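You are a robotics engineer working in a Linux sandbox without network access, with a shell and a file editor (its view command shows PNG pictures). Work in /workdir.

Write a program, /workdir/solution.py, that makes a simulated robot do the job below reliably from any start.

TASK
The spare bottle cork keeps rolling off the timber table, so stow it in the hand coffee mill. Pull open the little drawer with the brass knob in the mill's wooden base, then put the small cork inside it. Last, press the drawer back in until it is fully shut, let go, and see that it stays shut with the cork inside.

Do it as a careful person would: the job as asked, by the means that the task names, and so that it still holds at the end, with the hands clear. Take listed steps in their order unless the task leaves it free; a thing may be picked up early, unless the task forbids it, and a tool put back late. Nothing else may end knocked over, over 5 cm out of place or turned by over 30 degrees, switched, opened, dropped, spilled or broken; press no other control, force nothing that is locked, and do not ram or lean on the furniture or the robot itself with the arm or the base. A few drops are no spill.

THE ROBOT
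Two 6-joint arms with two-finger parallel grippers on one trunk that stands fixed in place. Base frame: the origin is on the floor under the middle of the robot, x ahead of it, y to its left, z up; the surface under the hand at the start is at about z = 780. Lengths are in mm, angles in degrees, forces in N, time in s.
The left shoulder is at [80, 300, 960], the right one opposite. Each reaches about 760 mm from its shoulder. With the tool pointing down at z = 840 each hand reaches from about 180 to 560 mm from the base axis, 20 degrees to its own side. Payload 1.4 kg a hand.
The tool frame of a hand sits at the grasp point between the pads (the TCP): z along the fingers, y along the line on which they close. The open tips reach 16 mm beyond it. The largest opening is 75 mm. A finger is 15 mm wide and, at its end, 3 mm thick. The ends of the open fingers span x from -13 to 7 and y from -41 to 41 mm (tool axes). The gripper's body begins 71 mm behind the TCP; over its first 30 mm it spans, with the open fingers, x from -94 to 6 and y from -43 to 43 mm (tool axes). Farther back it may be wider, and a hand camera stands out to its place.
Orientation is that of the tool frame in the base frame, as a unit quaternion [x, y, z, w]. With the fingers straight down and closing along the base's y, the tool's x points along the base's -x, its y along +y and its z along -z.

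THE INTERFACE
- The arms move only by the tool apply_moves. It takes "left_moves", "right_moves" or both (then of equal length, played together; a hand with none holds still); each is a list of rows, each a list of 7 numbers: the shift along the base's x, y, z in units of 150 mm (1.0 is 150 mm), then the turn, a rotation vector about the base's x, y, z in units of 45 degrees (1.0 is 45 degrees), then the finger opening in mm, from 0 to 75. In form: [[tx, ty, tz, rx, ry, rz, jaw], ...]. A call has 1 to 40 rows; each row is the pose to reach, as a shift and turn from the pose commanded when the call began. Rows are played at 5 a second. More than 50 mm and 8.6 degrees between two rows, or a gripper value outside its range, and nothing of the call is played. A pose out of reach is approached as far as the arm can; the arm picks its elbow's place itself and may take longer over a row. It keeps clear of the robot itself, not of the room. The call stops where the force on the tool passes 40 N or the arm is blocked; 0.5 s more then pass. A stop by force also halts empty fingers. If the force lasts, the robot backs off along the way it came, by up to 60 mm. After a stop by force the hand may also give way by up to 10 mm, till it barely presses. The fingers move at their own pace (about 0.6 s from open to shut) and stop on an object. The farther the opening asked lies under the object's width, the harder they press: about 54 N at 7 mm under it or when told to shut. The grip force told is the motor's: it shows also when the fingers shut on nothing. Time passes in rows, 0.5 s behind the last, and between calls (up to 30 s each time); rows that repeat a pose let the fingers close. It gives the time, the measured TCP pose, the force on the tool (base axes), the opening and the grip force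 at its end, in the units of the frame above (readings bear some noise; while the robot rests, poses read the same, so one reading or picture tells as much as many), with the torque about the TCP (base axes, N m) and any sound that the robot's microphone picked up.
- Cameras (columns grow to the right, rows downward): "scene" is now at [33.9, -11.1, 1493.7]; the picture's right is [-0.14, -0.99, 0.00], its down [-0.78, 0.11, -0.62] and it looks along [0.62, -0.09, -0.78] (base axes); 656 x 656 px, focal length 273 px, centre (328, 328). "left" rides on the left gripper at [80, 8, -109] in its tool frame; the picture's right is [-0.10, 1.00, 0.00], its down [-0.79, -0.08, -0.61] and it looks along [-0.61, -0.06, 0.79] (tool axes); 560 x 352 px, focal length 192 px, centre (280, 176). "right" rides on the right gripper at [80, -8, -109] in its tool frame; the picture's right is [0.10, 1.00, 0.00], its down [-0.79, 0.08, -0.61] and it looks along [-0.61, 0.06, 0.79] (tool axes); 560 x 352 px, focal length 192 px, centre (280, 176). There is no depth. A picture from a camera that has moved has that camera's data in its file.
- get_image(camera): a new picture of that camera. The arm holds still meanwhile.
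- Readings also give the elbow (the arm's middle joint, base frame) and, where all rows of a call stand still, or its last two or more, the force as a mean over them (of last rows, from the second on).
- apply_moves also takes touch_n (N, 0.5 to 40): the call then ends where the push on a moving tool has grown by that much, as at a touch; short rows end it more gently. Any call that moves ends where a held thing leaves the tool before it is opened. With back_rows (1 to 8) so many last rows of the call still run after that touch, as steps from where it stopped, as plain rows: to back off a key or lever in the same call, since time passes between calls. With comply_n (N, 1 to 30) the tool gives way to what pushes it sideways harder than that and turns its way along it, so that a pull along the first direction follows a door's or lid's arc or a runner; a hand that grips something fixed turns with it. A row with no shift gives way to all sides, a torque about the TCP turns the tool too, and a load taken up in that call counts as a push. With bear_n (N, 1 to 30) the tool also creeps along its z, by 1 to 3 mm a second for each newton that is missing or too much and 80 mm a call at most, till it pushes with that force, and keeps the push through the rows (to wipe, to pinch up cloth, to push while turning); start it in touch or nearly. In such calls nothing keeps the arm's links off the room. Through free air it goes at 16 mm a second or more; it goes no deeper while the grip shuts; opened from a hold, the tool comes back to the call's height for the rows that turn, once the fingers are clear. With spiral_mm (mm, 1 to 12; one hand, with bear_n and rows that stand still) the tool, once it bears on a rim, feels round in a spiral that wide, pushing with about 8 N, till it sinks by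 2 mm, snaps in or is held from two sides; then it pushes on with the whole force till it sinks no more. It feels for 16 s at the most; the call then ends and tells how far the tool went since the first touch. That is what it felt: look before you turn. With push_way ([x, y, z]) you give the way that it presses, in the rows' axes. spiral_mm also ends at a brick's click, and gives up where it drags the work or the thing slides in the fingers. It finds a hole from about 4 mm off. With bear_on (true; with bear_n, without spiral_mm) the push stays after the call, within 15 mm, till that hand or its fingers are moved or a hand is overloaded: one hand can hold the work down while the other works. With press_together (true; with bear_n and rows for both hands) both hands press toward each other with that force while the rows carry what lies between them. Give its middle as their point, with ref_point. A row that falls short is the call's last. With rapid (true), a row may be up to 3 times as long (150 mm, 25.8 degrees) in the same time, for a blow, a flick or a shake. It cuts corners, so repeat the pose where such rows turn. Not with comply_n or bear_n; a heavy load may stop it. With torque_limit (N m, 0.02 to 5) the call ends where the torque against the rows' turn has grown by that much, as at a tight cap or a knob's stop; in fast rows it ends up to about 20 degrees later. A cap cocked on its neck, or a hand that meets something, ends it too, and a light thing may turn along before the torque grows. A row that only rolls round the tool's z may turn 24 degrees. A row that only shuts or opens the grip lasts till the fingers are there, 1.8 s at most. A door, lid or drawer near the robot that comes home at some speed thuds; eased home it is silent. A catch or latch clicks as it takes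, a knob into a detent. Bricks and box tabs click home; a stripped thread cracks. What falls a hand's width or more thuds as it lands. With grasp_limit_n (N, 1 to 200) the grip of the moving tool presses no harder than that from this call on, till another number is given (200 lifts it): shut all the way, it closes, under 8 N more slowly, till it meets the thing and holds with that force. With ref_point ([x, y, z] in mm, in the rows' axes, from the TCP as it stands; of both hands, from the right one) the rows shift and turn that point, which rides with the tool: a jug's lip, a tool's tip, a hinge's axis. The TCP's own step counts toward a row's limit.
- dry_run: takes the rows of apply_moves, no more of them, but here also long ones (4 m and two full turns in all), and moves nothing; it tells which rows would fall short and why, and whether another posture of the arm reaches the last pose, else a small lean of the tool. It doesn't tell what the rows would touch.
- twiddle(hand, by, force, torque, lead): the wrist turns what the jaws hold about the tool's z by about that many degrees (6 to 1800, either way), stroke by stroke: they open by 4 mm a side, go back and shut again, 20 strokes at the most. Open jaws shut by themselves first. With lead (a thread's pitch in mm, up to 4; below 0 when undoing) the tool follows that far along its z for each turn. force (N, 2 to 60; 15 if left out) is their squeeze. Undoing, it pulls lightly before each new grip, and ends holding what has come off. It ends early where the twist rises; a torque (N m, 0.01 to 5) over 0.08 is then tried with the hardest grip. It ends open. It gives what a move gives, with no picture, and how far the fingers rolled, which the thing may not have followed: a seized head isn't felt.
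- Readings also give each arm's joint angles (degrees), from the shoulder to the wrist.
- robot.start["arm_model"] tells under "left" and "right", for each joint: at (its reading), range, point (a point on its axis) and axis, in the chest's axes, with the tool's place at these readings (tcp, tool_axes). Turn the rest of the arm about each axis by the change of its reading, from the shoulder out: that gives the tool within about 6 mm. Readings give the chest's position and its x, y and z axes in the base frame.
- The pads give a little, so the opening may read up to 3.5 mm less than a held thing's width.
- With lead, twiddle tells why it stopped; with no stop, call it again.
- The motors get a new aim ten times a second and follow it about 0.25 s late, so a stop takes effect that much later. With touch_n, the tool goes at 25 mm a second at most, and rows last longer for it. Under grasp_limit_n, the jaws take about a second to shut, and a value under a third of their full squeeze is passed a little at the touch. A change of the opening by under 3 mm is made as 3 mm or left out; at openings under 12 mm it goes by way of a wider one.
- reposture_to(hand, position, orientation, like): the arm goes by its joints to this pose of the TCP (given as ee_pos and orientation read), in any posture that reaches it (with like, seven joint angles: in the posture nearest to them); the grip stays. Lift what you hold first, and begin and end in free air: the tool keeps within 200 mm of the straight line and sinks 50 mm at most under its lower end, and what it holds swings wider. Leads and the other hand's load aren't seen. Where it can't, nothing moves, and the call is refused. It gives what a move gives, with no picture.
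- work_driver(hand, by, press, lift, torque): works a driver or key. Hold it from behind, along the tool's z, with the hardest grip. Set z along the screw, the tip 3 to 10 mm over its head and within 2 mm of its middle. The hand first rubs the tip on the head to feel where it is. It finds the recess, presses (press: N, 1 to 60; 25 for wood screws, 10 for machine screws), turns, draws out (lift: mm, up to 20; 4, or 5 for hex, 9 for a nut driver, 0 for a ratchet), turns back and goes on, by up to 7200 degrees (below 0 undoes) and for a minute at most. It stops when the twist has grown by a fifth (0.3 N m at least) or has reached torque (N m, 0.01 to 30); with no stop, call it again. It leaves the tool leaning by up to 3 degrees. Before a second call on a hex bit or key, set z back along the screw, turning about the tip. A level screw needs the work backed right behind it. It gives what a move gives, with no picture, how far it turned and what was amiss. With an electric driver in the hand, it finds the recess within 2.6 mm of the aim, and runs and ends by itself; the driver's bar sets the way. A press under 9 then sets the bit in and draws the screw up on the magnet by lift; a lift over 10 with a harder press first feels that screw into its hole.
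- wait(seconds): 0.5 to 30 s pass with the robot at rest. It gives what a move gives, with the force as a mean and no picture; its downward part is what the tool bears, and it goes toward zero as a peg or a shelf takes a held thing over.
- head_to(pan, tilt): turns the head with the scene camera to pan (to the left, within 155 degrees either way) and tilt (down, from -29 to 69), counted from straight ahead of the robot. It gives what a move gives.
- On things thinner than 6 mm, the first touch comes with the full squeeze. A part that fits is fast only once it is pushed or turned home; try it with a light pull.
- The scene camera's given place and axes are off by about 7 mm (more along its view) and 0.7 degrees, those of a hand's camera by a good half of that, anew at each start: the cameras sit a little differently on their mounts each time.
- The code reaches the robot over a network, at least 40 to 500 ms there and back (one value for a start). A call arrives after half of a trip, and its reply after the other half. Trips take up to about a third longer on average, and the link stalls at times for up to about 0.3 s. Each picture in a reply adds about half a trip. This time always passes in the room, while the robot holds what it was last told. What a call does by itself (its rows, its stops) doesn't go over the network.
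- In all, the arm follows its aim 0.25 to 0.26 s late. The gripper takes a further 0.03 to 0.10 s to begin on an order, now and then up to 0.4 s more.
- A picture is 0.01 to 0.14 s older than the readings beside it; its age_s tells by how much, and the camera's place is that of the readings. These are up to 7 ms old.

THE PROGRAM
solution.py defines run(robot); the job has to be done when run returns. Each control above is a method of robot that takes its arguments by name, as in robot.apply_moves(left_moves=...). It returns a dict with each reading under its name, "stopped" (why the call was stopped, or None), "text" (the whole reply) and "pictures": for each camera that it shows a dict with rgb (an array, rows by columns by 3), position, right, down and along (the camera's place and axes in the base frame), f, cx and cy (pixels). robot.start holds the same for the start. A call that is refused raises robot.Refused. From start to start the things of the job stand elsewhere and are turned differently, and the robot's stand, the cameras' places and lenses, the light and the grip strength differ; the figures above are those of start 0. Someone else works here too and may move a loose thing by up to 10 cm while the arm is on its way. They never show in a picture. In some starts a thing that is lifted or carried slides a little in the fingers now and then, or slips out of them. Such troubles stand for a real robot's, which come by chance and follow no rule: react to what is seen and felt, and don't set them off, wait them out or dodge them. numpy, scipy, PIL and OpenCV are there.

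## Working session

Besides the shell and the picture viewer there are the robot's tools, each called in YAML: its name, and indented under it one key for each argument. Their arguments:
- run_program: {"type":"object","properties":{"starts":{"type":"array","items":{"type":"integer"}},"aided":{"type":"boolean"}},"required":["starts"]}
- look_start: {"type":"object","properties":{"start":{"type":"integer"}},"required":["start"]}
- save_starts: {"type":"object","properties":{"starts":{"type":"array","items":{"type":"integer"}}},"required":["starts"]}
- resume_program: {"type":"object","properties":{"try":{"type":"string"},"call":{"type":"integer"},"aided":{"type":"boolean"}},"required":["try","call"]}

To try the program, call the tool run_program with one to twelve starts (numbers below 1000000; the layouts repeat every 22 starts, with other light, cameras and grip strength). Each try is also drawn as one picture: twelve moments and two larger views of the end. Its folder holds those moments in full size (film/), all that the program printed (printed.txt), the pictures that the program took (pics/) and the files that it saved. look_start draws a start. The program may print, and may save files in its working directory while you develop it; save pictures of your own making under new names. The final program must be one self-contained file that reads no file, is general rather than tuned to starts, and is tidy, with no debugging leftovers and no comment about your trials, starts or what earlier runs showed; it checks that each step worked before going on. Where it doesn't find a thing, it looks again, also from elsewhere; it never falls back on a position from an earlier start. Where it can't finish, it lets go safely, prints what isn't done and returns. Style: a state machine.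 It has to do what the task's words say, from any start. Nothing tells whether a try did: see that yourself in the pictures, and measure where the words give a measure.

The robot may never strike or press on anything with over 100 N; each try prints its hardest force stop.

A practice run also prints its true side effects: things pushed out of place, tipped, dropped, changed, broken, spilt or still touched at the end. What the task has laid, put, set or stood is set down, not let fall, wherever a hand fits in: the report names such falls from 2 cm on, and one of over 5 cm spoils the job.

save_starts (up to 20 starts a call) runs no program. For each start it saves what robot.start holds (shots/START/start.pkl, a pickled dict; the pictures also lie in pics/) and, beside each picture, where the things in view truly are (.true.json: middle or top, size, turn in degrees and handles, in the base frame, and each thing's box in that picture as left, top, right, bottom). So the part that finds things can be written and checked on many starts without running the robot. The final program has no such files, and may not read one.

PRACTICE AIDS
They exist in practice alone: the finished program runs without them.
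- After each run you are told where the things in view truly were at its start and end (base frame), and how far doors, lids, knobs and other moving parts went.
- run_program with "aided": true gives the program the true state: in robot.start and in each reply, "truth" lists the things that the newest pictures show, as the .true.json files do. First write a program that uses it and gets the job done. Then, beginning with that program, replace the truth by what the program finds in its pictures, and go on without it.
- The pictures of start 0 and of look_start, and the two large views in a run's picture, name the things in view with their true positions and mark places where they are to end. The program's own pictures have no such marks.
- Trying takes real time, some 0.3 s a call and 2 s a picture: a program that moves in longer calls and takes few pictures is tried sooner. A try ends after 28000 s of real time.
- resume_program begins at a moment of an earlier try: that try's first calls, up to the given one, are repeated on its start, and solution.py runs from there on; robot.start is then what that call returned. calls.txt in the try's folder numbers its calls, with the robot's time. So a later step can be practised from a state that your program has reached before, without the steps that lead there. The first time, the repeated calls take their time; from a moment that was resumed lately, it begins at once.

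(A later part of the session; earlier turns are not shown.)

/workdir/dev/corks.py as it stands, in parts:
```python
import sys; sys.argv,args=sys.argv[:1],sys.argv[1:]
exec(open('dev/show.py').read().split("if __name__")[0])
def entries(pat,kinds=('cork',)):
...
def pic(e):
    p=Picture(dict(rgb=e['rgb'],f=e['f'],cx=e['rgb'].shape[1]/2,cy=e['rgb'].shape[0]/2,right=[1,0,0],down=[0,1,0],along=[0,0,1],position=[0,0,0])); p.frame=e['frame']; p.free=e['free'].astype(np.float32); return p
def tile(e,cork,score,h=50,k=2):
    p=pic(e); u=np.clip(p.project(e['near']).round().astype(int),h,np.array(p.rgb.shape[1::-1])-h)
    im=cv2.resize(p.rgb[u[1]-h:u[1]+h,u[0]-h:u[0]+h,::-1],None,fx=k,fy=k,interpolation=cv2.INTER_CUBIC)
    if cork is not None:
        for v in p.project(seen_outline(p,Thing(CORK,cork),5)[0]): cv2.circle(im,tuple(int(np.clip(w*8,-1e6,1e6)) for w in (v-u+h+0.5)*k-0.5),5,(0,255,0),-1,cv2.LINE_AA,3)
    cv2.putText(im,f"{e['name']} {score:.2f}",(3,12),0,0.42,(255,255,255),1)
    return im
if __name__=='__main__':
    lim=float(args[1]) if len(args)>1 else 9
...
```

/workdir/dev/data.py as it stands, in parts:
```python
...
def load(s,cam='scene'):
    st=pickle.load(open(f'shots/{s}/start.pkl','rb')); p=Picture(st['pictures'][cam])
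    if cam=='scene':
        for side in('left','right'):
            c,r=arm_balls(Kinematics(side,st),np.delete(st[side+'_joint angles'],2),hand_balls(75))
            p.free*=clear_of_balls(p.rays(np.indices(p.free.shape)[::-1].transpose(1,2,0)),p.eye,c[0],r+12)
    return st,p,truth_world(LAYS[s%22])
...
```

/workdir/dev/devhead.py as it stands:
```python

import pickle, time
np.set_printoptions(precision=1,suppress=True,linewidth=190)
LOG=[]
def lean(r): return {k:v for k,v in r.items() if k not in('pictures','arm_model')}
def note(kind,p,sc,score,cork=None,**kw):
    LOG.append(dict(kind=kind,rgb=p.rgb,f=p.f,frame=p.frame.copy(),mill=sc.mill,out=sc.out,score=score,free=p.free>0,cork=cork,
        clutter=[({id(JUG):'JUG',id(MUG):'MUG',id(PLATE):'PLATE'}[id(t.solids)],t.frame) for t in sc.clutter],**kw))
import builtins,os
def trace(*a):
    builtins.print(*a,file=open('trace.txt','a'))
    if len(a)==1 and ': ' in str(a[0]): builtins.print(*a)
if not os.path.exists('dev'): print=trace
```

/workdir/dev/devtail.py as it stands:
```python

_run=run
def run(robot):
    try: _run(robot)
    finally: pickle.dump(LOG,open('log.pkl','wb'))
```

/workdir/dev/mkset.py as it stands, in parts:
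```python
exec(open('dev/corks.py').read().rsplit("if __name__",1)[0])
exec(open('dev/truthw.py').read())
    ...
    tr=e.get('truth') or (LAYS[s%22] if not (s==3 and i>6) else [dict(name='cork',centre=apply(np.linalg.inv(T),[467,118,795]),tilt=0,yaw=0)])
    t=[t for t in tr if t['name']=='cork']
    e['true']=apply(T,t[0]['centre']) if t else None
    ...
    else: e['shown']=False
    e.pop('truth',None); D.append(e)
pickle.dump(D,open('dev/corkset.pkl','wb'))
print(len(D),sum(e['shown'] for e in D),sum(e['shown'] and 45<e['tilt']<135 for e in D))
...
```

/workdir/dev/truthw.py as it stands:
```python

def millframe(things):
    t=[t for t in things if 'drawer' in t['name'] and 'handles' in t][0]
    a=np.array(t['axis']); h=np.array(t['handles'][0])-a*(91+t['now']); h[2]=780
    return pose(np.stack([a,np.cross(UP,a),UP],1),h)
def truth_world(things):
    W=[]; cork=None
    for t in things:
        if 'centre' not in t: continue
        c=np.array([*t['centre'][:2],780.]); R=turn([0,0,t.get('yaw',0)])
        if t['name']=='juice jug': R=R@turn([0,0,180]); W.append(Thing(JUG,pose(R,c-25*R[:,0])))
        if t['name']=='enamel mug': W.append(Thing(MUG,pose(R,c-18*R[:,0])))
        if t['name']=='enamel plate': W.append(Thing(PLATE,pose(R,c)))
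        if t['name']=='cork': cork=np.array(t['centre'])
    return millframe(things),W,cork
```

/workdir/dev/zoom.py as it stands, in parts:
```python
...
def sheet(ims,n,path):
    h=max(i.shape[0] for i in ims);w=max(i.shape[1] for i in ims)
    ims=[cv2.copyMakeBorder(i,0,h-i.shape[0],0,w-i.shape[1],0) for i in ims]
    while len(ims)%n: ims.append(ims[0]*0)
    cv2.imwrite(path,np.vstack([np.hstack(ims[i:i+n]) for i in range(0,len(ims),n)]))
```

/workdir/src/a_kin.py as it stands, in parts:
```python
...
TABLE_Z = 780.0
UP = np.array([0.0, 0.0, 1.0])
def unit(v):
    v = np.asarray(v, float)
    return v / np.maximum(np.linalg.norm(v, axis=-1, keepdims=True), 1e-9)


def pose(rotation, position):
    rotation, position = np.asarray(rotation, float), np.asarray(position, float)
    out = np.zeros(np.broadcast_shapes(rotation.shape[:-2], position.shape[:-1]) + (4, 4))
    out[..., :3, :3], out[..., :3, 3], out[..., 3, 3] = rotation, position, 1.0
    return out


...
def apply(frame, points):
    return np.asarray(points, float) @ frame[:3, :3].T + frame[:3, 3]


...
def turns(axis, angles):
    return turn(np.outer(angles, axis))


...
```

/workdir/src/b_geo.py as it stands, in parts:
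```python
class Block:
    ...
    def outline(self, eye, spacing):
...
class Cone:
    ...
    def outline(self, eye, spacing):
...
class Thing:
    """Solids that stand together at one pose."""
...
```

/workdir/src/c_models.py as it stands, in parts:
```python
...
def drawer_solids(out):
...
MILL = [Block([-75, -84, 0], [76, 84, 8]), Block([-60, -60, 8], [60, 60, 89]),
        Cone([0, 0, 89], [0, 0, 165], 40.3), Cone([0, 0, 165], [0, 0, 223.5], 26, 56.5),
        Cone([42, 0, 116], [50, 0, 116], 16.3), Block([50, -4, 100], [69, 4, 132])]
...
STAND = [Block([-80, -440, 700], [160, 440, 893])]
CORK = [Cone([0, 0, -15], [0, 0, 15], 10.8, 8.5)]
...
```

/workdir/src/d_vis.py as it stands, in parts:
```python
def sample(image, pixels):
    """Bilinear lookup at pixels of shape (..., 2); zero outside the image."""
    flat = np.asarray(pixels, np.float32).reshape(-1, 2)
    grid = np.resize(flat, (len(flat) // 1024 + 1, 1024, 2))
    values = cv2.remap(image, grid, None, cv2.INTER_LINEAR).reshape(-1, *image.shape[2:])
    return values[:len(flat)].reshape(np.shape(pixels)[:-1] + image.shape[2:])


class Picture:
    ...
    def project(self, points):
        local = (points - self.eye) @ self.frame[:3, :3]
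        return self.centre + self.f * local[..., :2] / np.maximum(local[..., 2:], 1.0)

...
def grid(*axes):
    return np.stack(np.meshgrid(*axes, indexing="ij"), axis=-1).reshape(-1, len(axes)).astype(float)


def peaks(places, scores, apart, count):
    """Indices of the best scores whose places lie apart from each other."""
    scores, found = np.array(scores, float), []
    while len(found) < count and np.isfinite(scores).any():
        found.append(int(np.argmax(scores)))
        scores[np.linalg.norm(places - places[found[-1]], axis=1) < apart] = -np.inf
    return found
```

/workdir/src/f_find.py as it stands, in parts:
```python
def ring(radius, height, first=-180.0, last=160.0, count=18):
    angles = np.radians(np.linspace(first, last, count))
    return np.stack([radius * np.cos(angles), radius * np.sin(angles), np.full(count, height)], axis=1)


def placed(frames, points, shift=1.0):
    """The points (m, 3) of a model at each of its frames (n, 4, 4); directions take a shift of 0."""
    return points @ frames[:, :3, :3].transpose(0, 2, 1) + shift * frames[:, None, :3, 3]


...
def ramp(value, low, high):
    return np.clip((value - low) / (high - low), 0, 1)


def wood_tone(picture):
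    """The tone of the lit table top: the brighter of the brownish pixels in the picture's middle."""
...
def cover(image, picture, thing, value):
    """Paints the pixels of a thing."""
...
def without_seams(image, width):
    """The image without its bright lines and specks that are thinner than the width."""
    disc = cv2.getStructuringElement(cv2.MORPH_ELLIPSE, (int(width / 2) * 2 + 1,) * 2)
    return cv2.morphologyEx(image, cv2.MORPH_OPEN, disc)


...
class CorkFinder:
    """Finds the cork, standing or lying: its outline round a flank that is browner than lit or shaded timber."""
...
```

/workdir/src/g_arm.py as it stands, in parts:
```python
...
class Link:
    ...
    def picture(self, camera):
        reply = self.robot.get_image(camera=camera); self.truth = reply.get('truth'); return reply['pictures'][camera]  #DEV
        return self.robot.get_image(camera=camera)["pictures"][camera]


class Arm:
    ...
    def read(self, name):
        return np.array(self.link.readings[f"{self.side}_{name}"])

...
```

View /workdir/dev/m1.png

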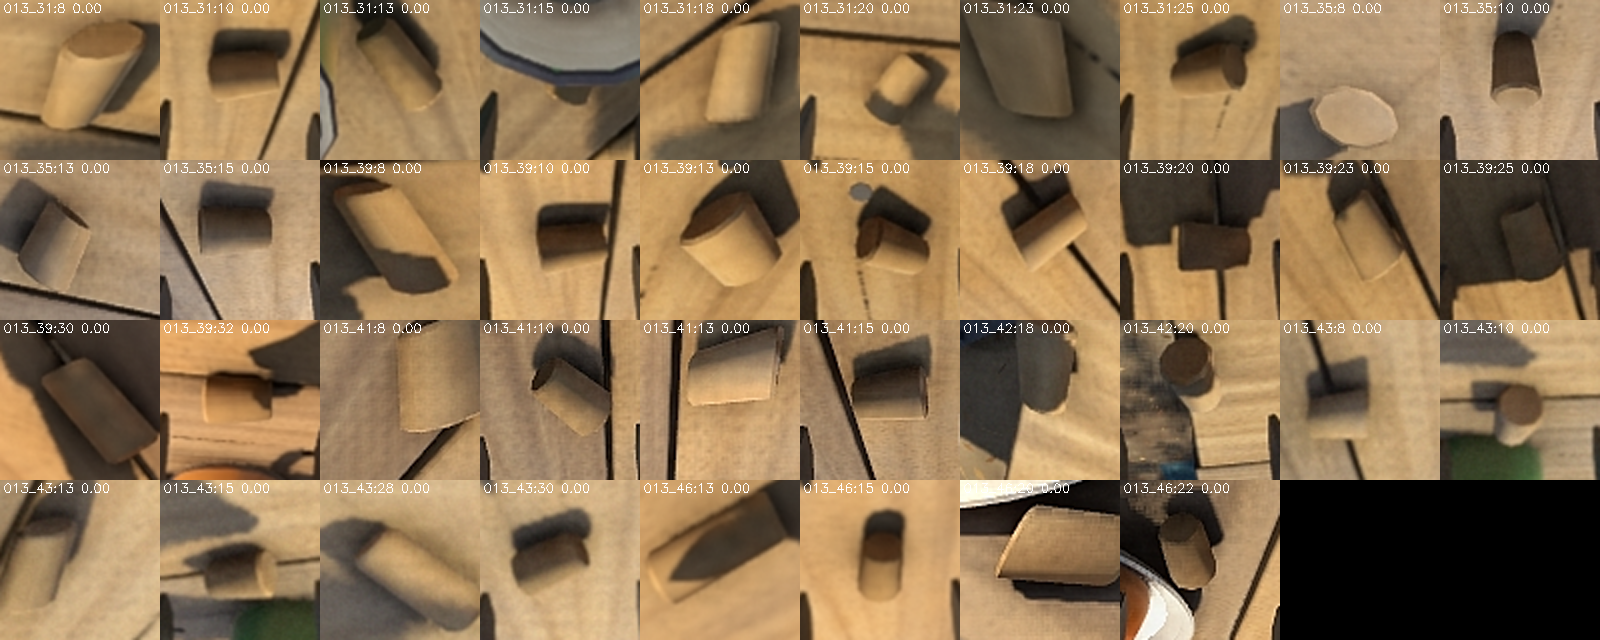

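```bash
cd /workdir && cat > dev/cf.py <<'E'
exec(open('dev/corks.py').read().rsplit("if __name__",1)[0])
class Close:
    AXES = np.vstack([UP, -UP, ring(0.997, -0.077, 0, 337.5, 16)])
    EPS=0.012; DIL=5
    def __init__(self, picture, known, near):
        self.picture, self.near = picture, near
        self.size = 20 * picture.f / ((near - picture.eye)@picture.frame[:3,2])
        self.open = picture.free.copy()
        for thing in known: cover(self.open, picture, thing, 0)
        sl=[s*np.float32([1,1.5,1]) for s in picture.slopes]
        xx, yy, xy = ((sl[a] * sl[b]).sum(-1) for a, b in ((0, 0), (1, 1), (0, 1)))
        self.grain = cv2.merge([xx - yy, 2 * xy]) / (cv2.dilate(xx + yy, np.ones((3,3))) + self.EPS ** 2)[..., None]*picture.free[...,None]
        self.outl={sp:[Thing(CORK).outline(np.array([150.0, 0.0, z]), sp) for z in (-80.0, 80.0)] for sp in (2.0,4.0)}
    def frames(self, places, axes):
        y = unit(np.cross(axes, self.picture.eye - places))
        return pose(np.stack([np.cross(y, axes), y, np.broadcast_to(axes, y.shape)], axis=-1), places)
    def edges(self, frames, blur, sp=2.0):
        scores = np.zeros(len(frames)); g=cv2.GaussianBlur(self.grain,(0,0),blur) if blur else self.grain
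        top = ((self.picture.eye - frames[:, :3, 3]) * frames[:, :3, 2]).sum(1) > 0
        for (points, tangents), part in zip(self.outl[sp], (~top, top)):
            if part.any():
                px,n=self.picture.trace(placed(frames[part], points), placed(frames[part], tangents, 0))
                s=sample(g,px); scores[part]=(s[...,0]*(n[...,0]**2-n[...,1]**2)+2*s[...,1]*n[...,0]*n[...,1]).mean(1)
        return scores
    def pool(self, radius, rng, N=60):
        p=self.picture
        places=self.near*[1,1,0]+grid(*[np.arange(-radius,radius,3.0)]*2,[TABLE_Z])
        places=places[np.linalg.norm((places-self.near)[:,:2],axis=1)<radius]
        px=p.project(places+12*UP)
        places=places[np.unique((px/(self.size/9)).astype(int),axis=0,return_index=True)[1]]
        places=places[(sample(self.open,p.project(places))+sample(self.open,p.project(places+20*UP))>0.5)&(sample(p.free,p.project(places+12*UP))>0.5)]
        frames=[self.frames(places+(9.2+5.8*abs(a[2]))*UP,a) for a in self.AXES[[0,*range(2,10)]]]
        scores=np.concatenate([self.edges(f,self.size/16,4.0) for f in frames]); frames=np.vstack(frames)
        o=np.argsort(-scores)[:4000]; frames,scores=frames[o],scores[o]
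        frames=frames[peaks(np.hstack([frames[:,:3,3],9*frames[:,:3,2]]),scores,9,N)]
        frames=np.vstack([frames,self.frames(frames[:,:3,3],frames[:,:3,2]*np.where(frames[:,2:3,2]>0.5,-1,[-1,-1,1]))])
        for spread in (1,0.8,0.6,0.4,0.3,0.2):
            K=24
            pl,ax=np.repeat(frames[:,:3,3],K,0),np.repeat(frames[:,:3,2],K,0)
            st=rng.normal(0,spread,(len(pl),5)); st[::K]=0
            pl=pl+1.3*st[:,:3]+(pl-p.eye)*0.05*st[:,3:4]
            ax=np.einsum('nij,nj->ni',turns(UP,10*st[:,4]),ax)
            fr=self.frames(pl,ax)
            sc=(self.edges(fr,max(0.4,spread*self.size/22))-self.prior(fr)).reshape(-1,K)
            frames=fr.reshape(-1,K,4,4)[np.arange(len(sc)),sc.argmax(1)]; scores=sc.max(1)
            o=np.argsort(-scores)[:int(0.85*len(scores))]; frames,scores=frames[o],scores[o]
        return frames,scores
    def prior(self,fr): return 0.02*((fr[:,2,3]-TABLE_Z-9.2-5.8*np.abs(fr[:,2,2]))/7)**2
def known(e): return [Thing(STAND),Thing(MILL+drawer_solids(e['out']),e['mill'])]+[Thing(globals()[n],f) for n,f in e['clutter']]
def job(e):
    return Close(pic(e),known(e),e['near']).pool(130,np.random.default_rng(0))
def off(e,fr):
    if e['true'] is None: return np.full(len(fr),999.)
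    eye=e['frame'][:3,3]; r=unit(e['true']-eye)
    return np.linalg.norm(unit(fr[:,:3,3]-eye)-r,axis=1)*np.linalg.norm(e['true']-eye)
def report(D,res,show=True):
    T,F,bad=[],[],[]
    for e,(fr,sc) in zip(D,res):
        d=off(e,fr); i=sc.argmax()
        F.append(sc[d>30].max(initial=-1))
        if e['shown']:
            ok=(d<16)&((np.abs(fr[:,2,2])<0.5)==(45<e['tilt']<135))
            T.append(sc[ok].max(initial=-1))
            if not ok[i]: bad.append((e,fr[i],sc[i],d[i]))
    q=lambda x,p: ' '.join(f'{v:.2f}' for v in np.quantile(x,p))
    print('true',q(T,[0.02,.05,.1,.25,.5]),'false',q(F,[.5,.75,.9,.98,1]),'bad',len(bad),'far',sum(b[3]>30 for b in bad))
    if show: sheet([tile(dict(e,near=e['true']),f,s,40,2) for e,f,s,d in bad[:40]],10,'dev/m1.png')
if __name__=='__main__':
    from multiprocessing import Pool
    cv2.setNumThreads(1)
    D=pickle.load(open('dev/corkset.pkl','rb')); t=time.time()
    res=Pool(2).map(job,D); print(time.time()-t)
    pickle.dump(res,open('dev/pool.pkl','wb')); report(D,res)
E
export OMP_NUM_THREADS=1 OPENBLAS_NUM_THREADS=1; python dev/cf.py
```

```text
40.22841811180115
true 0.28 0.32 0.34 0.39 0.46 false 0.37 0.40 0.44 0.50 0.59 bad 52 far 28
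```

View /workdir/dev/m1.png

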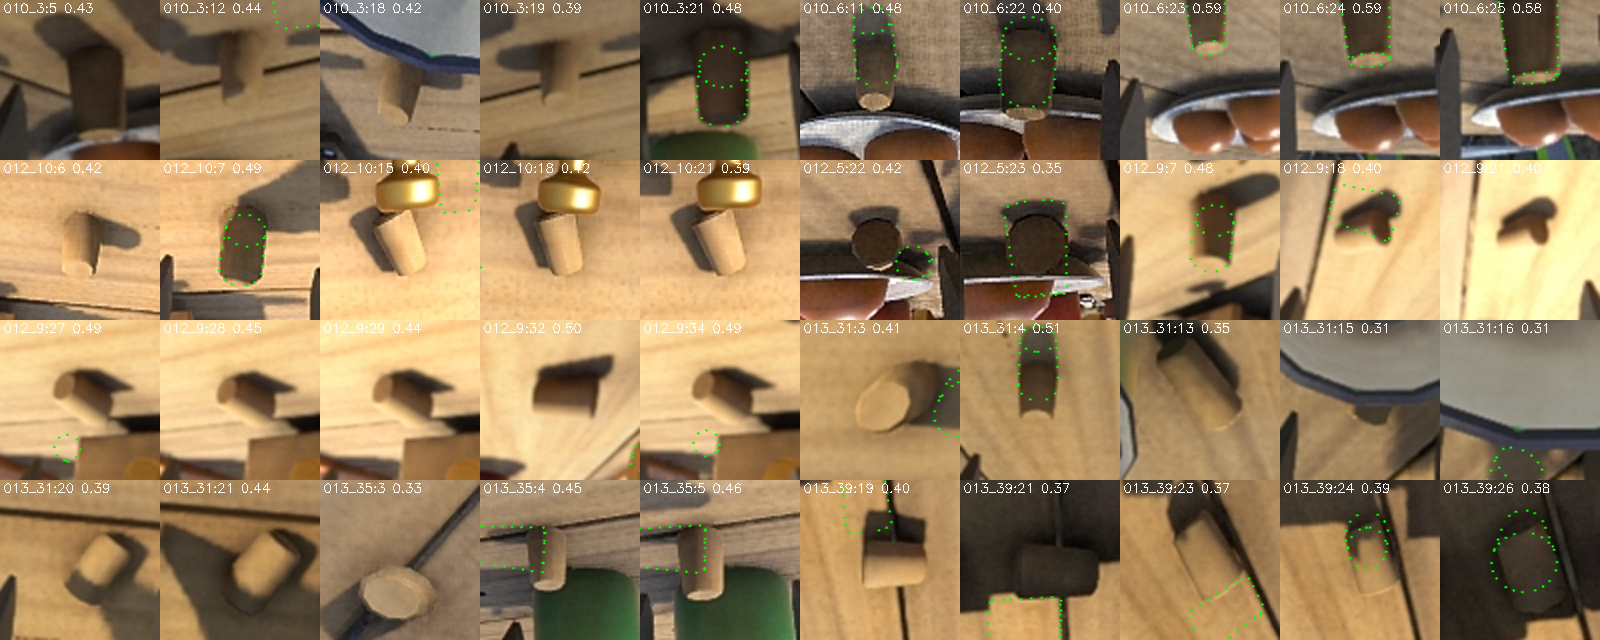

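```bash
cd /workdir && sed -i "s/    t=\[t for t in tr if t\['name'\]=='cork'\]/    if e['name'].startswith('010_6') and i>22: tr=[dict(name='cork',centre=apply(np.linalg.inv(T),e['cork'][:3,3]),tilt=0,yaw=0)]\n&/; s/    e.pop('truth',None)/    if e['name'] in('013_31:15','013_31:16','010_3:18','012_5:23'): continue\n&/" dev/mkset.py && python dev/mkset.py && cat > dev/cf2.py <<'E'
exec(open('dev/cf.py').read().rsplit("if __name__",1)[0])
def feats(c,fr):
    p=c.picture; out=[]
    light,red,yellow=cv2.split(p.tones-wood_tone(p))
    brown=ramp(np.hypot(red-0.07,yellow-0.03),0.32,0.2); warmth=red+0.6*yellow-0.25*light
    broad=without_seams(warmth,3.5+0.15*c.size)
    for f in fr:
        eye=apply(np.linalg.inv(f),p.eye)
        parts=list(CORK[0].outline(eye,1.2))
        pts,tg=map(np.vstack,zip(*parts)); px,n=p.trace(apply(f,pts),tg@f[:3,:3].T)
        s=sample(c.grain,px); v=s[:,0]*(n[:,0]**2-n[:,1]**2)+2*s[:,1]*n[:,0]*n[:,1]
        s=sample(p.grain,px); v2=s[:,0]*(n[:,0]**2-n[:,1]**2)+2*s[:,1]*n[:,0]*n[:,1]
        ctr=p.project(f[:3,3]); n=n*np.sign(((px-ctr)*n).sum(1))[:,None]
        ax=unit(p.project(apply(f,[0,0,1]))-ctr); rel=px-ctr
        sec=((np.arctan2(rel@ax,rel@ax[::-1]*0+rel[:,0]*ax[1]-rel[:,1]*ax[0])+np.pi)/(2*np.pi)*8).astype(int)%8
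        sv=np.sort([v[sec==k].mean() if (sec==k).any() else 0 for k in range(8)])
        T=[sample(p.tones,px+d*n)*[1,1.5,1] for d in(-3.5,-1.3,1.3,3.5)]
        sm=lambda a: cv2.blur(np.float32(a)[:,None],(1,5))[:,0]
        near,far=sm(T[2]-T[1]),sm(T[3]-T[0]); st=np.maximum((near*far).sum(1),0)
        fl=np.vstack([ring(10.8-2.3*(z+15)/30,z,-55,55,7) for z in np.linspace(-12,12,13)])
        fp=p.project(apply(f,fl)); L=sample(p.tones,fp).reshape(13,7,3)
        da=np.linalg.norm(np.diff(L,axis=0),axis=-1)
        prof=np.median(L[...,0],axis=0)
        ep=p.project(apply(f,np.vstack([ring(r,15*np.sign(eye[2]),count=k) for r,k in((2,4),(6,10))]))); E=sample(p.tones,ep)
        around=p.project(apply(f,CorkFinder.AROUND))
        ground=np.sort(sample(broad,around))[-4:].mean(); gm=np.median(sample(warmth,around))
        w=sample(warmth,fp); cosv=abs(unit(eye)[2])
        Lg=sample(p.tones[...,0],around)
        out.append(dict(edge=v.mean(),old=v2.mean(),low=sv[:3].mean(),step=(st/(st+0.04**2)).mean(),step2=(st/(st+0.15**2)).mean(),vs=(np.maximum(v,0)*st/(st+0.04**2)).mean(),
            along=np.tanh(da/0.1).mean(),rough=np.tanh(np.abs(np.diff(prof,2))/0.4).mean(),across=np.tanh(np.ptp(prof)/0.2),face=np.tanh(E.std(0).sum()/0.15)*cosv,
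            warm=np.tanh((w-ground)/0.15).mean(),warm2=np.tanh((w-gm)/0.1).mean(),wlow=np.tanh((np.quantile(w,0.15)-gm)/0.1),wabs=np.tanh(w/0.15).mean(),brown=sample(brown,fp).mean(),
            prior=c.prior(f[None])[0],stand=float(f[2,2]>0.5),head=float(f[2,2]<-0.5),size=np.log(np.linalg.norm(np.diff(px,axis=0),axis=1).clip(0,3).sum()),free=sample(p.free,px).mean(),open=sample(c.open,fp).mean(),cosv=cosv))
    return out
def job2(e):
    c=Close(pic(e),known(e),e['near']); fr,sc=c.pool(130,np.random.default_rng(0),100)
    return fr,feats(c,fr)
if __name__=='__main__':
    from multiprocessing import Pool
    cv2.setNumThreads(1)
    D=pickle.load(open('dev/corkset.pkl','rb'))
    pickle.dump(Pool(2).map(job2,D),open('dev/pool.pkl','wb'))
E
cat > dev/cf3.py <<'E'
exec(open('dev/cf.py').read().rsplit("if __name__",1)[0])
from scipy.optimize import minimize
from scipy.special import logsumexp
D=pickle.load(open('dev/corkset.pkl','rb')); R=pickle.load(open('dev/pool.pkl','rb'))
names=list(R[0][1][0]); n=max(len(r[1]) for r in R)
X=np.array([np.resize(np.array([[f[k] for k in names] for f in r[1]]),(n,len(names))) for r in R]); FR=[np.resize(r[0],(n,4,4)) for r in R]
OK=np.array([(off(e,fr)<16)&((np.abs(fr[:,2,2])<0.5)==(45<(e['tilt'] or 0)<135))&e['shown'] for e,fr in zip(D,FR)])
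OK=np.hstack([OK,~OK.any(1,keepdims=True)]); print('no true in pool',sum(o[-1] and e['shown'] for o,e in zip(OK,D)))
def fit(ks):
    x=X[...,[names.index(k) for k in ks]]
    def loss(w):
        s=np.hstack([x@w[1:],np.full((len(x),1),w[0])])
        return (logsumexp(s,1)-logsumexp(np.where(OK,s,-1e9),1)).mean()+1e-4*(w[1:]**2).sum()
    r=minimize(loss,np.zeros(len(ks)+1)); return r.fun,r.x,x
ks=[]
for _ in range(9):
    b=min((fit(ks+[k])[0],k) for k in names if k not in ks); ks.append(b[1]); print(b[1],round(b[0],3),end='; ')
l,w,x=fit(ks); print(dict(zip(['none']+ks,w.round(1).tolist())))
report(D,[(fr,xx@w[1:]) for fr,xx in zip(FR,x)])
E
export OMP_NUM_THREADS=1 OPENBLAS_NUM_THREADS=1; python dev/cf2.py; python dev/cf3.py
```

```text
233 211 102
no true in pool 1
low 0.588; wabs 0.339; vs 0.292; stand 0.271; old 0.251; open 0.238; across 0.23; edge 0.222; size 0.216; {'none': 32.4, 'low': 16.4, 'wabs': 6.3, 'vs': 7.0, 'stand': 1.2, 'old': 7.4, 'open': 3.3, 'across': 2.5, 'edge': 7.3, 'size': 2.6}
true 32.21 33.40 34.54 37.83 40.98 false 30.83 32.43 33.96 35.27 37.69 bad 10 far 1
```

View /workdir/dev/m1.png

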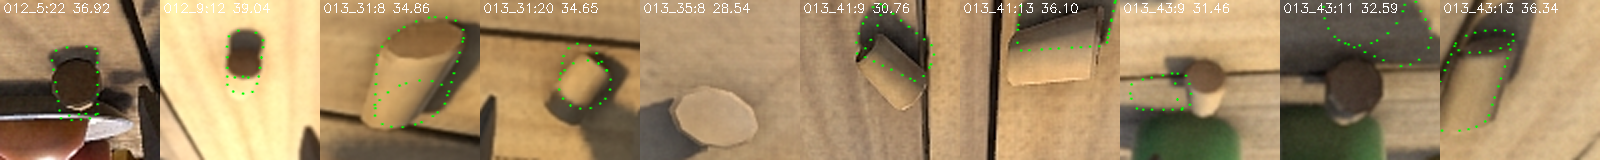

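```bash
cd /workdir && ls && cat build.sh && wc -l src/* && cat src/f_find.py
```

```text
build.sh
dev
pics
runs
shots
solution.py
src
start0
#!/bin/sh
cd /workdir
if [ "$1" = final ]; then cat src/[a-i]_*.py | grep -v '#DEV' > solution.py
else cat src/a_kin.py dev/devhead.py src/[b-i]_*.py $2 dev/devtail.py > solution.py; fi
python -c "import solution"
  172 src/a_kin.py
   84 src/b_geo.py
   87 src/c_models.py
  111 src/d_vis.py
  100 src/e_hand.py
  227 src/f_find.py
  208 src/g_arm.py
  159 src/h_plan.py
  404 src/i_job.py
 1552 total


def ring(radius, height, first=-180.0, last=160.0, count=18):
    angles = np.radians(np.linspace(first, last, count))
    return np.stack([radius * np.cos(angles), radius * np.sin(angles), np.full(count, height)], axis=1)


def placed(frames, points, shift=1.0):
    """The points (m, 3) of a model at each of its frames (n, 4, 4); directions take a shift of 0."""
    return points @ frames[:, :3, :3].transpose(0, 2, 1) + shift * frames[:, None, :3, 3]


def facing(picture, places):
    """Upright frames at the places with their x toward the camera."""
    x = unit((picture.eye - places) * [1, 1, 0])
    return pose(np.stack([x, np.cross(UP, x), np.broadcast_to(UP, x.shape)], axis=-1), places)


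def turned_round(place, step):
    return pose(turn(np.outer(np.arange(0, 360, step), UP)), place)


def ramp(value, low, high):
    return np.clip((value - low) / (high - low), 0, 1)


def wood_tone(picture):
    """The tone of the lit table top: the brighter of the brownish pixels in the picture's middle."""
    rows, columns = picture.free.shape
    tones = picture.tones[rows // 4:3 * rows // 4, columns // 4:3 * columns // 4].reshape(-1, 3)
    unlike = np.linalg.norm(tones[:, 1:] - [0.18, 0.27], axis=1)
    tones = tones[unlike <= max(0.18, np.quantile(unlike, 0.1))]
    return np.median(tones[tones[:, 0] >= np.quantile(tones[:, 0], 0.4)], axis=0)


def cover(image, picture, thing, value):
    """Paints the pixels of a thing."""
    for solid in thing.solids:
        points, _ = Thing([solid], thing.frame).outline(picture.eye, 4.0)
        points = points[(points - picture.eye) @ picture.frame[:3, 2] > 10]
        if len(points):
            cv2.fillConvexPoly(image, cv2.convexHull(picture.project(points).round().astype(np.int32)), value)


class Overview:
    """Finds the mill and the crockery among the places within reach in a picture of the head camera."""

    def __init__(self, picture, places):
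        self.picture = picture
        self.frames = facing(picture, places[sample(np.ones_like(picture.free), picture.project(places)) > 0])
        self.wood = wood = wood_tone(picture)
        light, red, yellow = cv2.split(picture.tones - wood)
        self.red = ramp(red, 0.15, 0.35) * ramp(yellow, 0.1, 0.0) * ramp(light, -0.4, -0.7)
        self.green = ramp(red, -0.1, -0.3) * ramp(yellow, -0.15, 0.0)
        self.golden = ramp(yellow + red, 0.05, 0.25) * ramp(yellow - 0.5 * red, -0.05, 0.02)
        self.grey = ramp(red + yellow, -0.12, -0.25) * (1 - self.green)
        self.white = self.grey * ramp(light, -1.0, -0.6)

    def colour(self, shade, frames, marks):
        pixels = self.picture.project(placed(frames, np.array(marks, float)))
        free = sample(self.picture.free, pixels)
        return (sample(shade, pixels) * free).sum(1) / np.maximum(free.sum(1), 0.5 * len(marks))

    def round_things(self, solids, shade, marks, apart, count):
        """The likeliest places of a round thing, with their scores."""
        colour = self.colour(shade, self.frames, marks)
        frames, colour = self.frames[colour >= 0.4 * colour.max()], colour[colour >= 0.4 * colour.max()]
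        points, tangents = Thing(solids).outline(np.array([500.0, 0.0, 700.0]), 8.0)
        scores = colour * self.picture.agreement(placed(frames, points), placed(frames, tangents, 0), 1.0)
        found = []
        for i in peaks(frames[:, :3, 3], scores, apart, count):
            score, frame = self.fitted(solids, frames[i], 0.01)
            found.append((score * colour[i], frame))
        return sorted(found, key=lambda item: -item[0])

    def fitted(self, solids, frame, twist):
        outline = Thing(solids, frame).outline(self.picture.eye, 3.0)
        step, score = settle(self.picture, *outline, frame[:3, 3], np.zeros(6),
                             [8, 8, 0.01, 0.01, 0.01, twist], (2.5, 2, 1.5, 1.5))
        return score, moved(step, frame[:3, 3]) @ frame

    def mill(self):
        solids, fits = MILL + drawer_solids(0), []
        for score, centre in self.round_things(MILL[2:4], self.red, ring(40, 125, -50, 50, 7), 60, 2):
            frames = turned_round(centre[:3, 3], 7.5)
            edges = [self.picture.agreement(*Thing(solids, f).outline(self.picture.eye, 8.0), 1.0) for f in frames]
            for i in peaks(frames[:, :3, 0], edges, 0.8, 4):
                edge, frame = self.fitted(solids, frames[i], 5.0)
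                marks = (self.colour(self.golden, frame[None], KNOB + ring(4, 0, count=6))
                         + self.colour(self.grey, frame[None], [54, 0, 120] + ring(5, 0, count=6)))[0]
                fits.append((edge + 0.1 * marks + score, frame))
                self.dev = fits  #DEV
        score, frame = max(fits, key=lambda fit: fit[0])
        return frame if score > 0.75 else None

    def claim(self, thing):
        """Keeps the pixels of a known thing from counting for another."""
        for shade in (self.golden, self.green, self.white):
            cover(shade, self.picture, thing, 0)
        return thing

    def with_handle(self, frame, shade, marks):
        frames = turned_round(frame[:3, 3], 4.0)
        scores = self.colour(cv2.GaussianBlur(shade, (0, 0), 0.7), frames, marks)
        return scores.max(), frames[scores.argmax()]

    def crockery(self, known):
        for thing in known:
            self.claim(thing)
        plates = self.round_things(PLATE[:1], self.white, ring(90, 17), 150, 2)
        things = [self.claim(Thing(PLATE, frame)) for score, frame in plates if score > 0.5]
        self.dev = dict(plate=plates, jug=[], mug=[])  #DEV
        for score, frame in self.round_things(JUG[:1], self.golden, ring(32, 85), 90, 3):
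            handle, frame = self.with_handle(frame, self.green, JUG_HANDLE)
            self.dev['jug'].append((score + 0.5 * handle, frame))  #DEV
            if score + 0.5 * handle > 0.5:
                things.append(self.claim(Thing(JUG, frame)))
        for score, frame in self.round_things(MUG[:1], self.white, ring(24, 80), 70, 5):
            tones = self.picture.tones - self.wood
            flank = np.median(sample(tones, self.picture.project(apply(frame, ring(37, 45, -50, 50)))), axis=0)
            score *= ramp(np.linalg.norm(flank), 0.2, 0.4)
            enamel = ramp(tones[..., 1:] @ np.float32(unit(flank[1:])), 0.05, 0.3)
            cover(enamel, self.picture, Thing([Cone([0, 0, -5], [0, 0, 80], 45)], frame), 0.1)
            frame = self.with_handle(frame, enamel, MUG_HANDLE)[1]
            self.dev['mug'].append((score, frame))  #DEV
            if score > 0.42:
                things.append(Thing(MUG, frame))
        return things


def without_seams(image, width):
    """The image without its bright lines and specks that are thinner than the width."""
    disc = cv2.getStructuringElement(cv2.MORPH_ELLIPSE, (int(width / 2) * 2 + 1,) * 2)
    return cv2.morphologyEx(image, cv2.MORPH_OPEN, disc)


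def spots(image, length):
    """How far the image rises in spots that are shorter than the length whichever way."""
    half, ground = int(length / 2), []
    for x, y, _ in ring(half, 0, 0, 168.75, 16).round().astype(int).tolist():
        stroke = cv2.line(np.zeros((2 * half + 1,) * 2, np.uint8), (half - x, half - y), (half + x, half + y), 1)
        ground.append(cv2.morphologyEx(image, cv2.MORPH_OPEN, stroke))
    return image - np.max(ground, axis=0)


class CorkFinder:
    """Finds the cork, standing or lying: its outline round a flank that is browner than lit or shaded timber."""

    AXES = np.vstack([UP, -UP, ring(1, 0, 0, 337.5, 16)])
    FLANK = np.vstack([ring(10, z, -35, 35, 4) for z in (-9, -3, 3, 9)])
    AROUND = np.array([[0, y, z] for y in (-18, 18) for z in (-12, -4, 4, 12)]
                      + [[x, y, z] for x, z in ((-8, 22), (16, -21)) for y in (-7, 7)], float)

    def __init__(self, picture, known, near):
        self.picture, self.near = picture, near
        self.size = 20 * picture.f / np.linalg.norm(near - picture.eye)
        self.outlines = [Thing(CORK).outline(np.array([300.0, 0.0, z]), 2.0) for z in (-200.0, 200.0)]
        self.open = picture.free.copy()
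        for thing in known:
            cover(self.open, picture, thing, 0)
        light, red, yellow = cv2.split(picture.tones - wood_tone(picture))
        self.brown = ramp(np.hypot(red - 0.07, yellow - 0.03), 0.32, 0.2)
        self.warmth = red + 0.6 * yellow - 0.25 * light
        self.broad_warmth = without_seams(self.warmth, 3.5 + 0.15 * self.size)
        self.compact, self.shadow = np.ones_like(light), np.zeros_like(light)
        if self.size < 12:
            self.weigh_spots(light)

    def weigh_spots(self, light):
        """From afar the cork is a compact spot, which on lit timber is dark together with its shadow."""
        timber = np.where(self.open > 0, ramp(light, -0.55, -0.3) * self.brown, np.float32(0.6))
        dark = spots(without_seams(-light, 3.5 + 0.15 * self.size), 5 * self.size)
        dark = ramp(dark, 0.1, 0.55) * ramp(cv2.GaussianBlur(timber, (0, 0), 1.5 * self.size), 0.4, 0.75)
        warm = ramp(spots(self.broad_warmth, 3.5 * self.size), 0.02, 0.12) * self.brown
        self.shadow = cv2.dilate(dark * self.open, np.ones((7, 7)))
        self.compact = 0.3 + 0.7 * np.maximum(self.shadow, cv2.dilate(warm * self.open, np.ones((7, 7))))

    def frames(self, places, axis):
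        y = unit(np.cross(axis, self.picture.eye - places))
        return pose(np.stack([np.cross(y, axis), y, np.broadcast_to(axis, y.shape)], axis=-1), places)

    def colour(self, frames):
        flank, around = (self.picture.project(placed(frames, marks)) for marks in (self.FLANK, self.AROUND))
        ground = np.sort(sample(self.broad_warmth, around), axis=1)[:, -4:].mean(1, keepdims=True)
        votes = np.tanh((sample(self.warmth, flank) - ground) / 0.15) * sample(self.brown, flank)
        shown = sample(self.picture.free, flank)
        return (votes * shown).sum(1) / np.maximum(shown.sum(1), 8)

    def edges(self, frames, blur):
        scores = np.zeros(len(frames))
        top_shows = ((self.picture.eye - frames[:, :3, 3]) * frames[:, :3, 2]).sum(1) > 0
        for (points, tangents), part in zip(self.outlines, (~top_shows, top_shows)):
            if part.any():
                scores[part] = self.picture.agreement(placed(frames[part], points), placed(frames[part], tangents, 0), blur)
        return scores

    def score(self, frames, blur=0.0):
        pixels = self.picture.project(frames[:, :3, 3])
        shape = self.edges(frames, blur) * ramp(self.colour(frames), -0.35, 1.0) * np.where(frames[:, 2, 2] > 0.5, 1, 0.8)
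        return shape * sample(self.compact, pixels) + 0.25 * sample(self.shadow, pixels)

    def refine(self, frame, doubt):
        outline = Thing(CORK, frame).outline(self.picture.eye, 1.5)
        spread = [15, 15, doubt, 0.01, 0.01, 10.0 if abs(frame[2, 2]) < 0.5 else 0.01]
        step, _ = settle(self.picture, *outline, frame[:3, 3], np.zeros(6), spread, (3, 2, 1.5, 1.5))
        frame = moved(step, frame[:3, 3]) @ frame
        return self.frames(frame[:3, 3], frame[:3, 2])

    def find(self, radius, doubt, axes=AXES):
        """Scores and poses, best first, within a radius; `doubt` is the error of the camera's height."""
        picture = self.picture
        pixels = grid(*(np.arange(0, length, max(self.size / 12, 1.0)) for length in picture.free.shape[::-1]))
        places = picture.at_height(pixels, TABLE_Z + 13)
        bare = sample(self.open, pixels) + sample(self.open, picture.project(places - 13 * UP)) > 0.5
        pixels = pixels[bare & (np.linalg.norm((places - self.near)[:, :2], axis=1) < radius)]
        if not len(pixels):
            return []
        blob = cv2.GaussianBlur(self.warmth, (0, 0), self.size / 4) - cv2.GaussianBlur(self.warmth, (0, 0), self.size)
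        promise = ramp(blob, -0.05, 0.3) * self.brown * self.compact + 0.3 * self.shadow
        pixels = pixels[np.argsort(-sample(promise, pixels))[:1500]]
        frames = np.vstack([self.frames(picture.at_height(pixels, TABLE_Z + 10 + 5 * abs(axis[2]) + lift), axis)
                            for axis in axes for lift in {-doubt, 0, doubt}])
        scores = self.score(frames, 0.3 + self.size / 30)
        frames = frames[peaks(np.hstack([frames[:, :3, 3], 6 * frames[:, :3, 2]]), scores, 8 if doubt else 35, 30)]
        if doubt:
            frames = np.array([self.refine(frame, doubt) for frame in frames])
        return sorted(zip(self.score(frames), frames), key=lambda fit: -fit[0])
```

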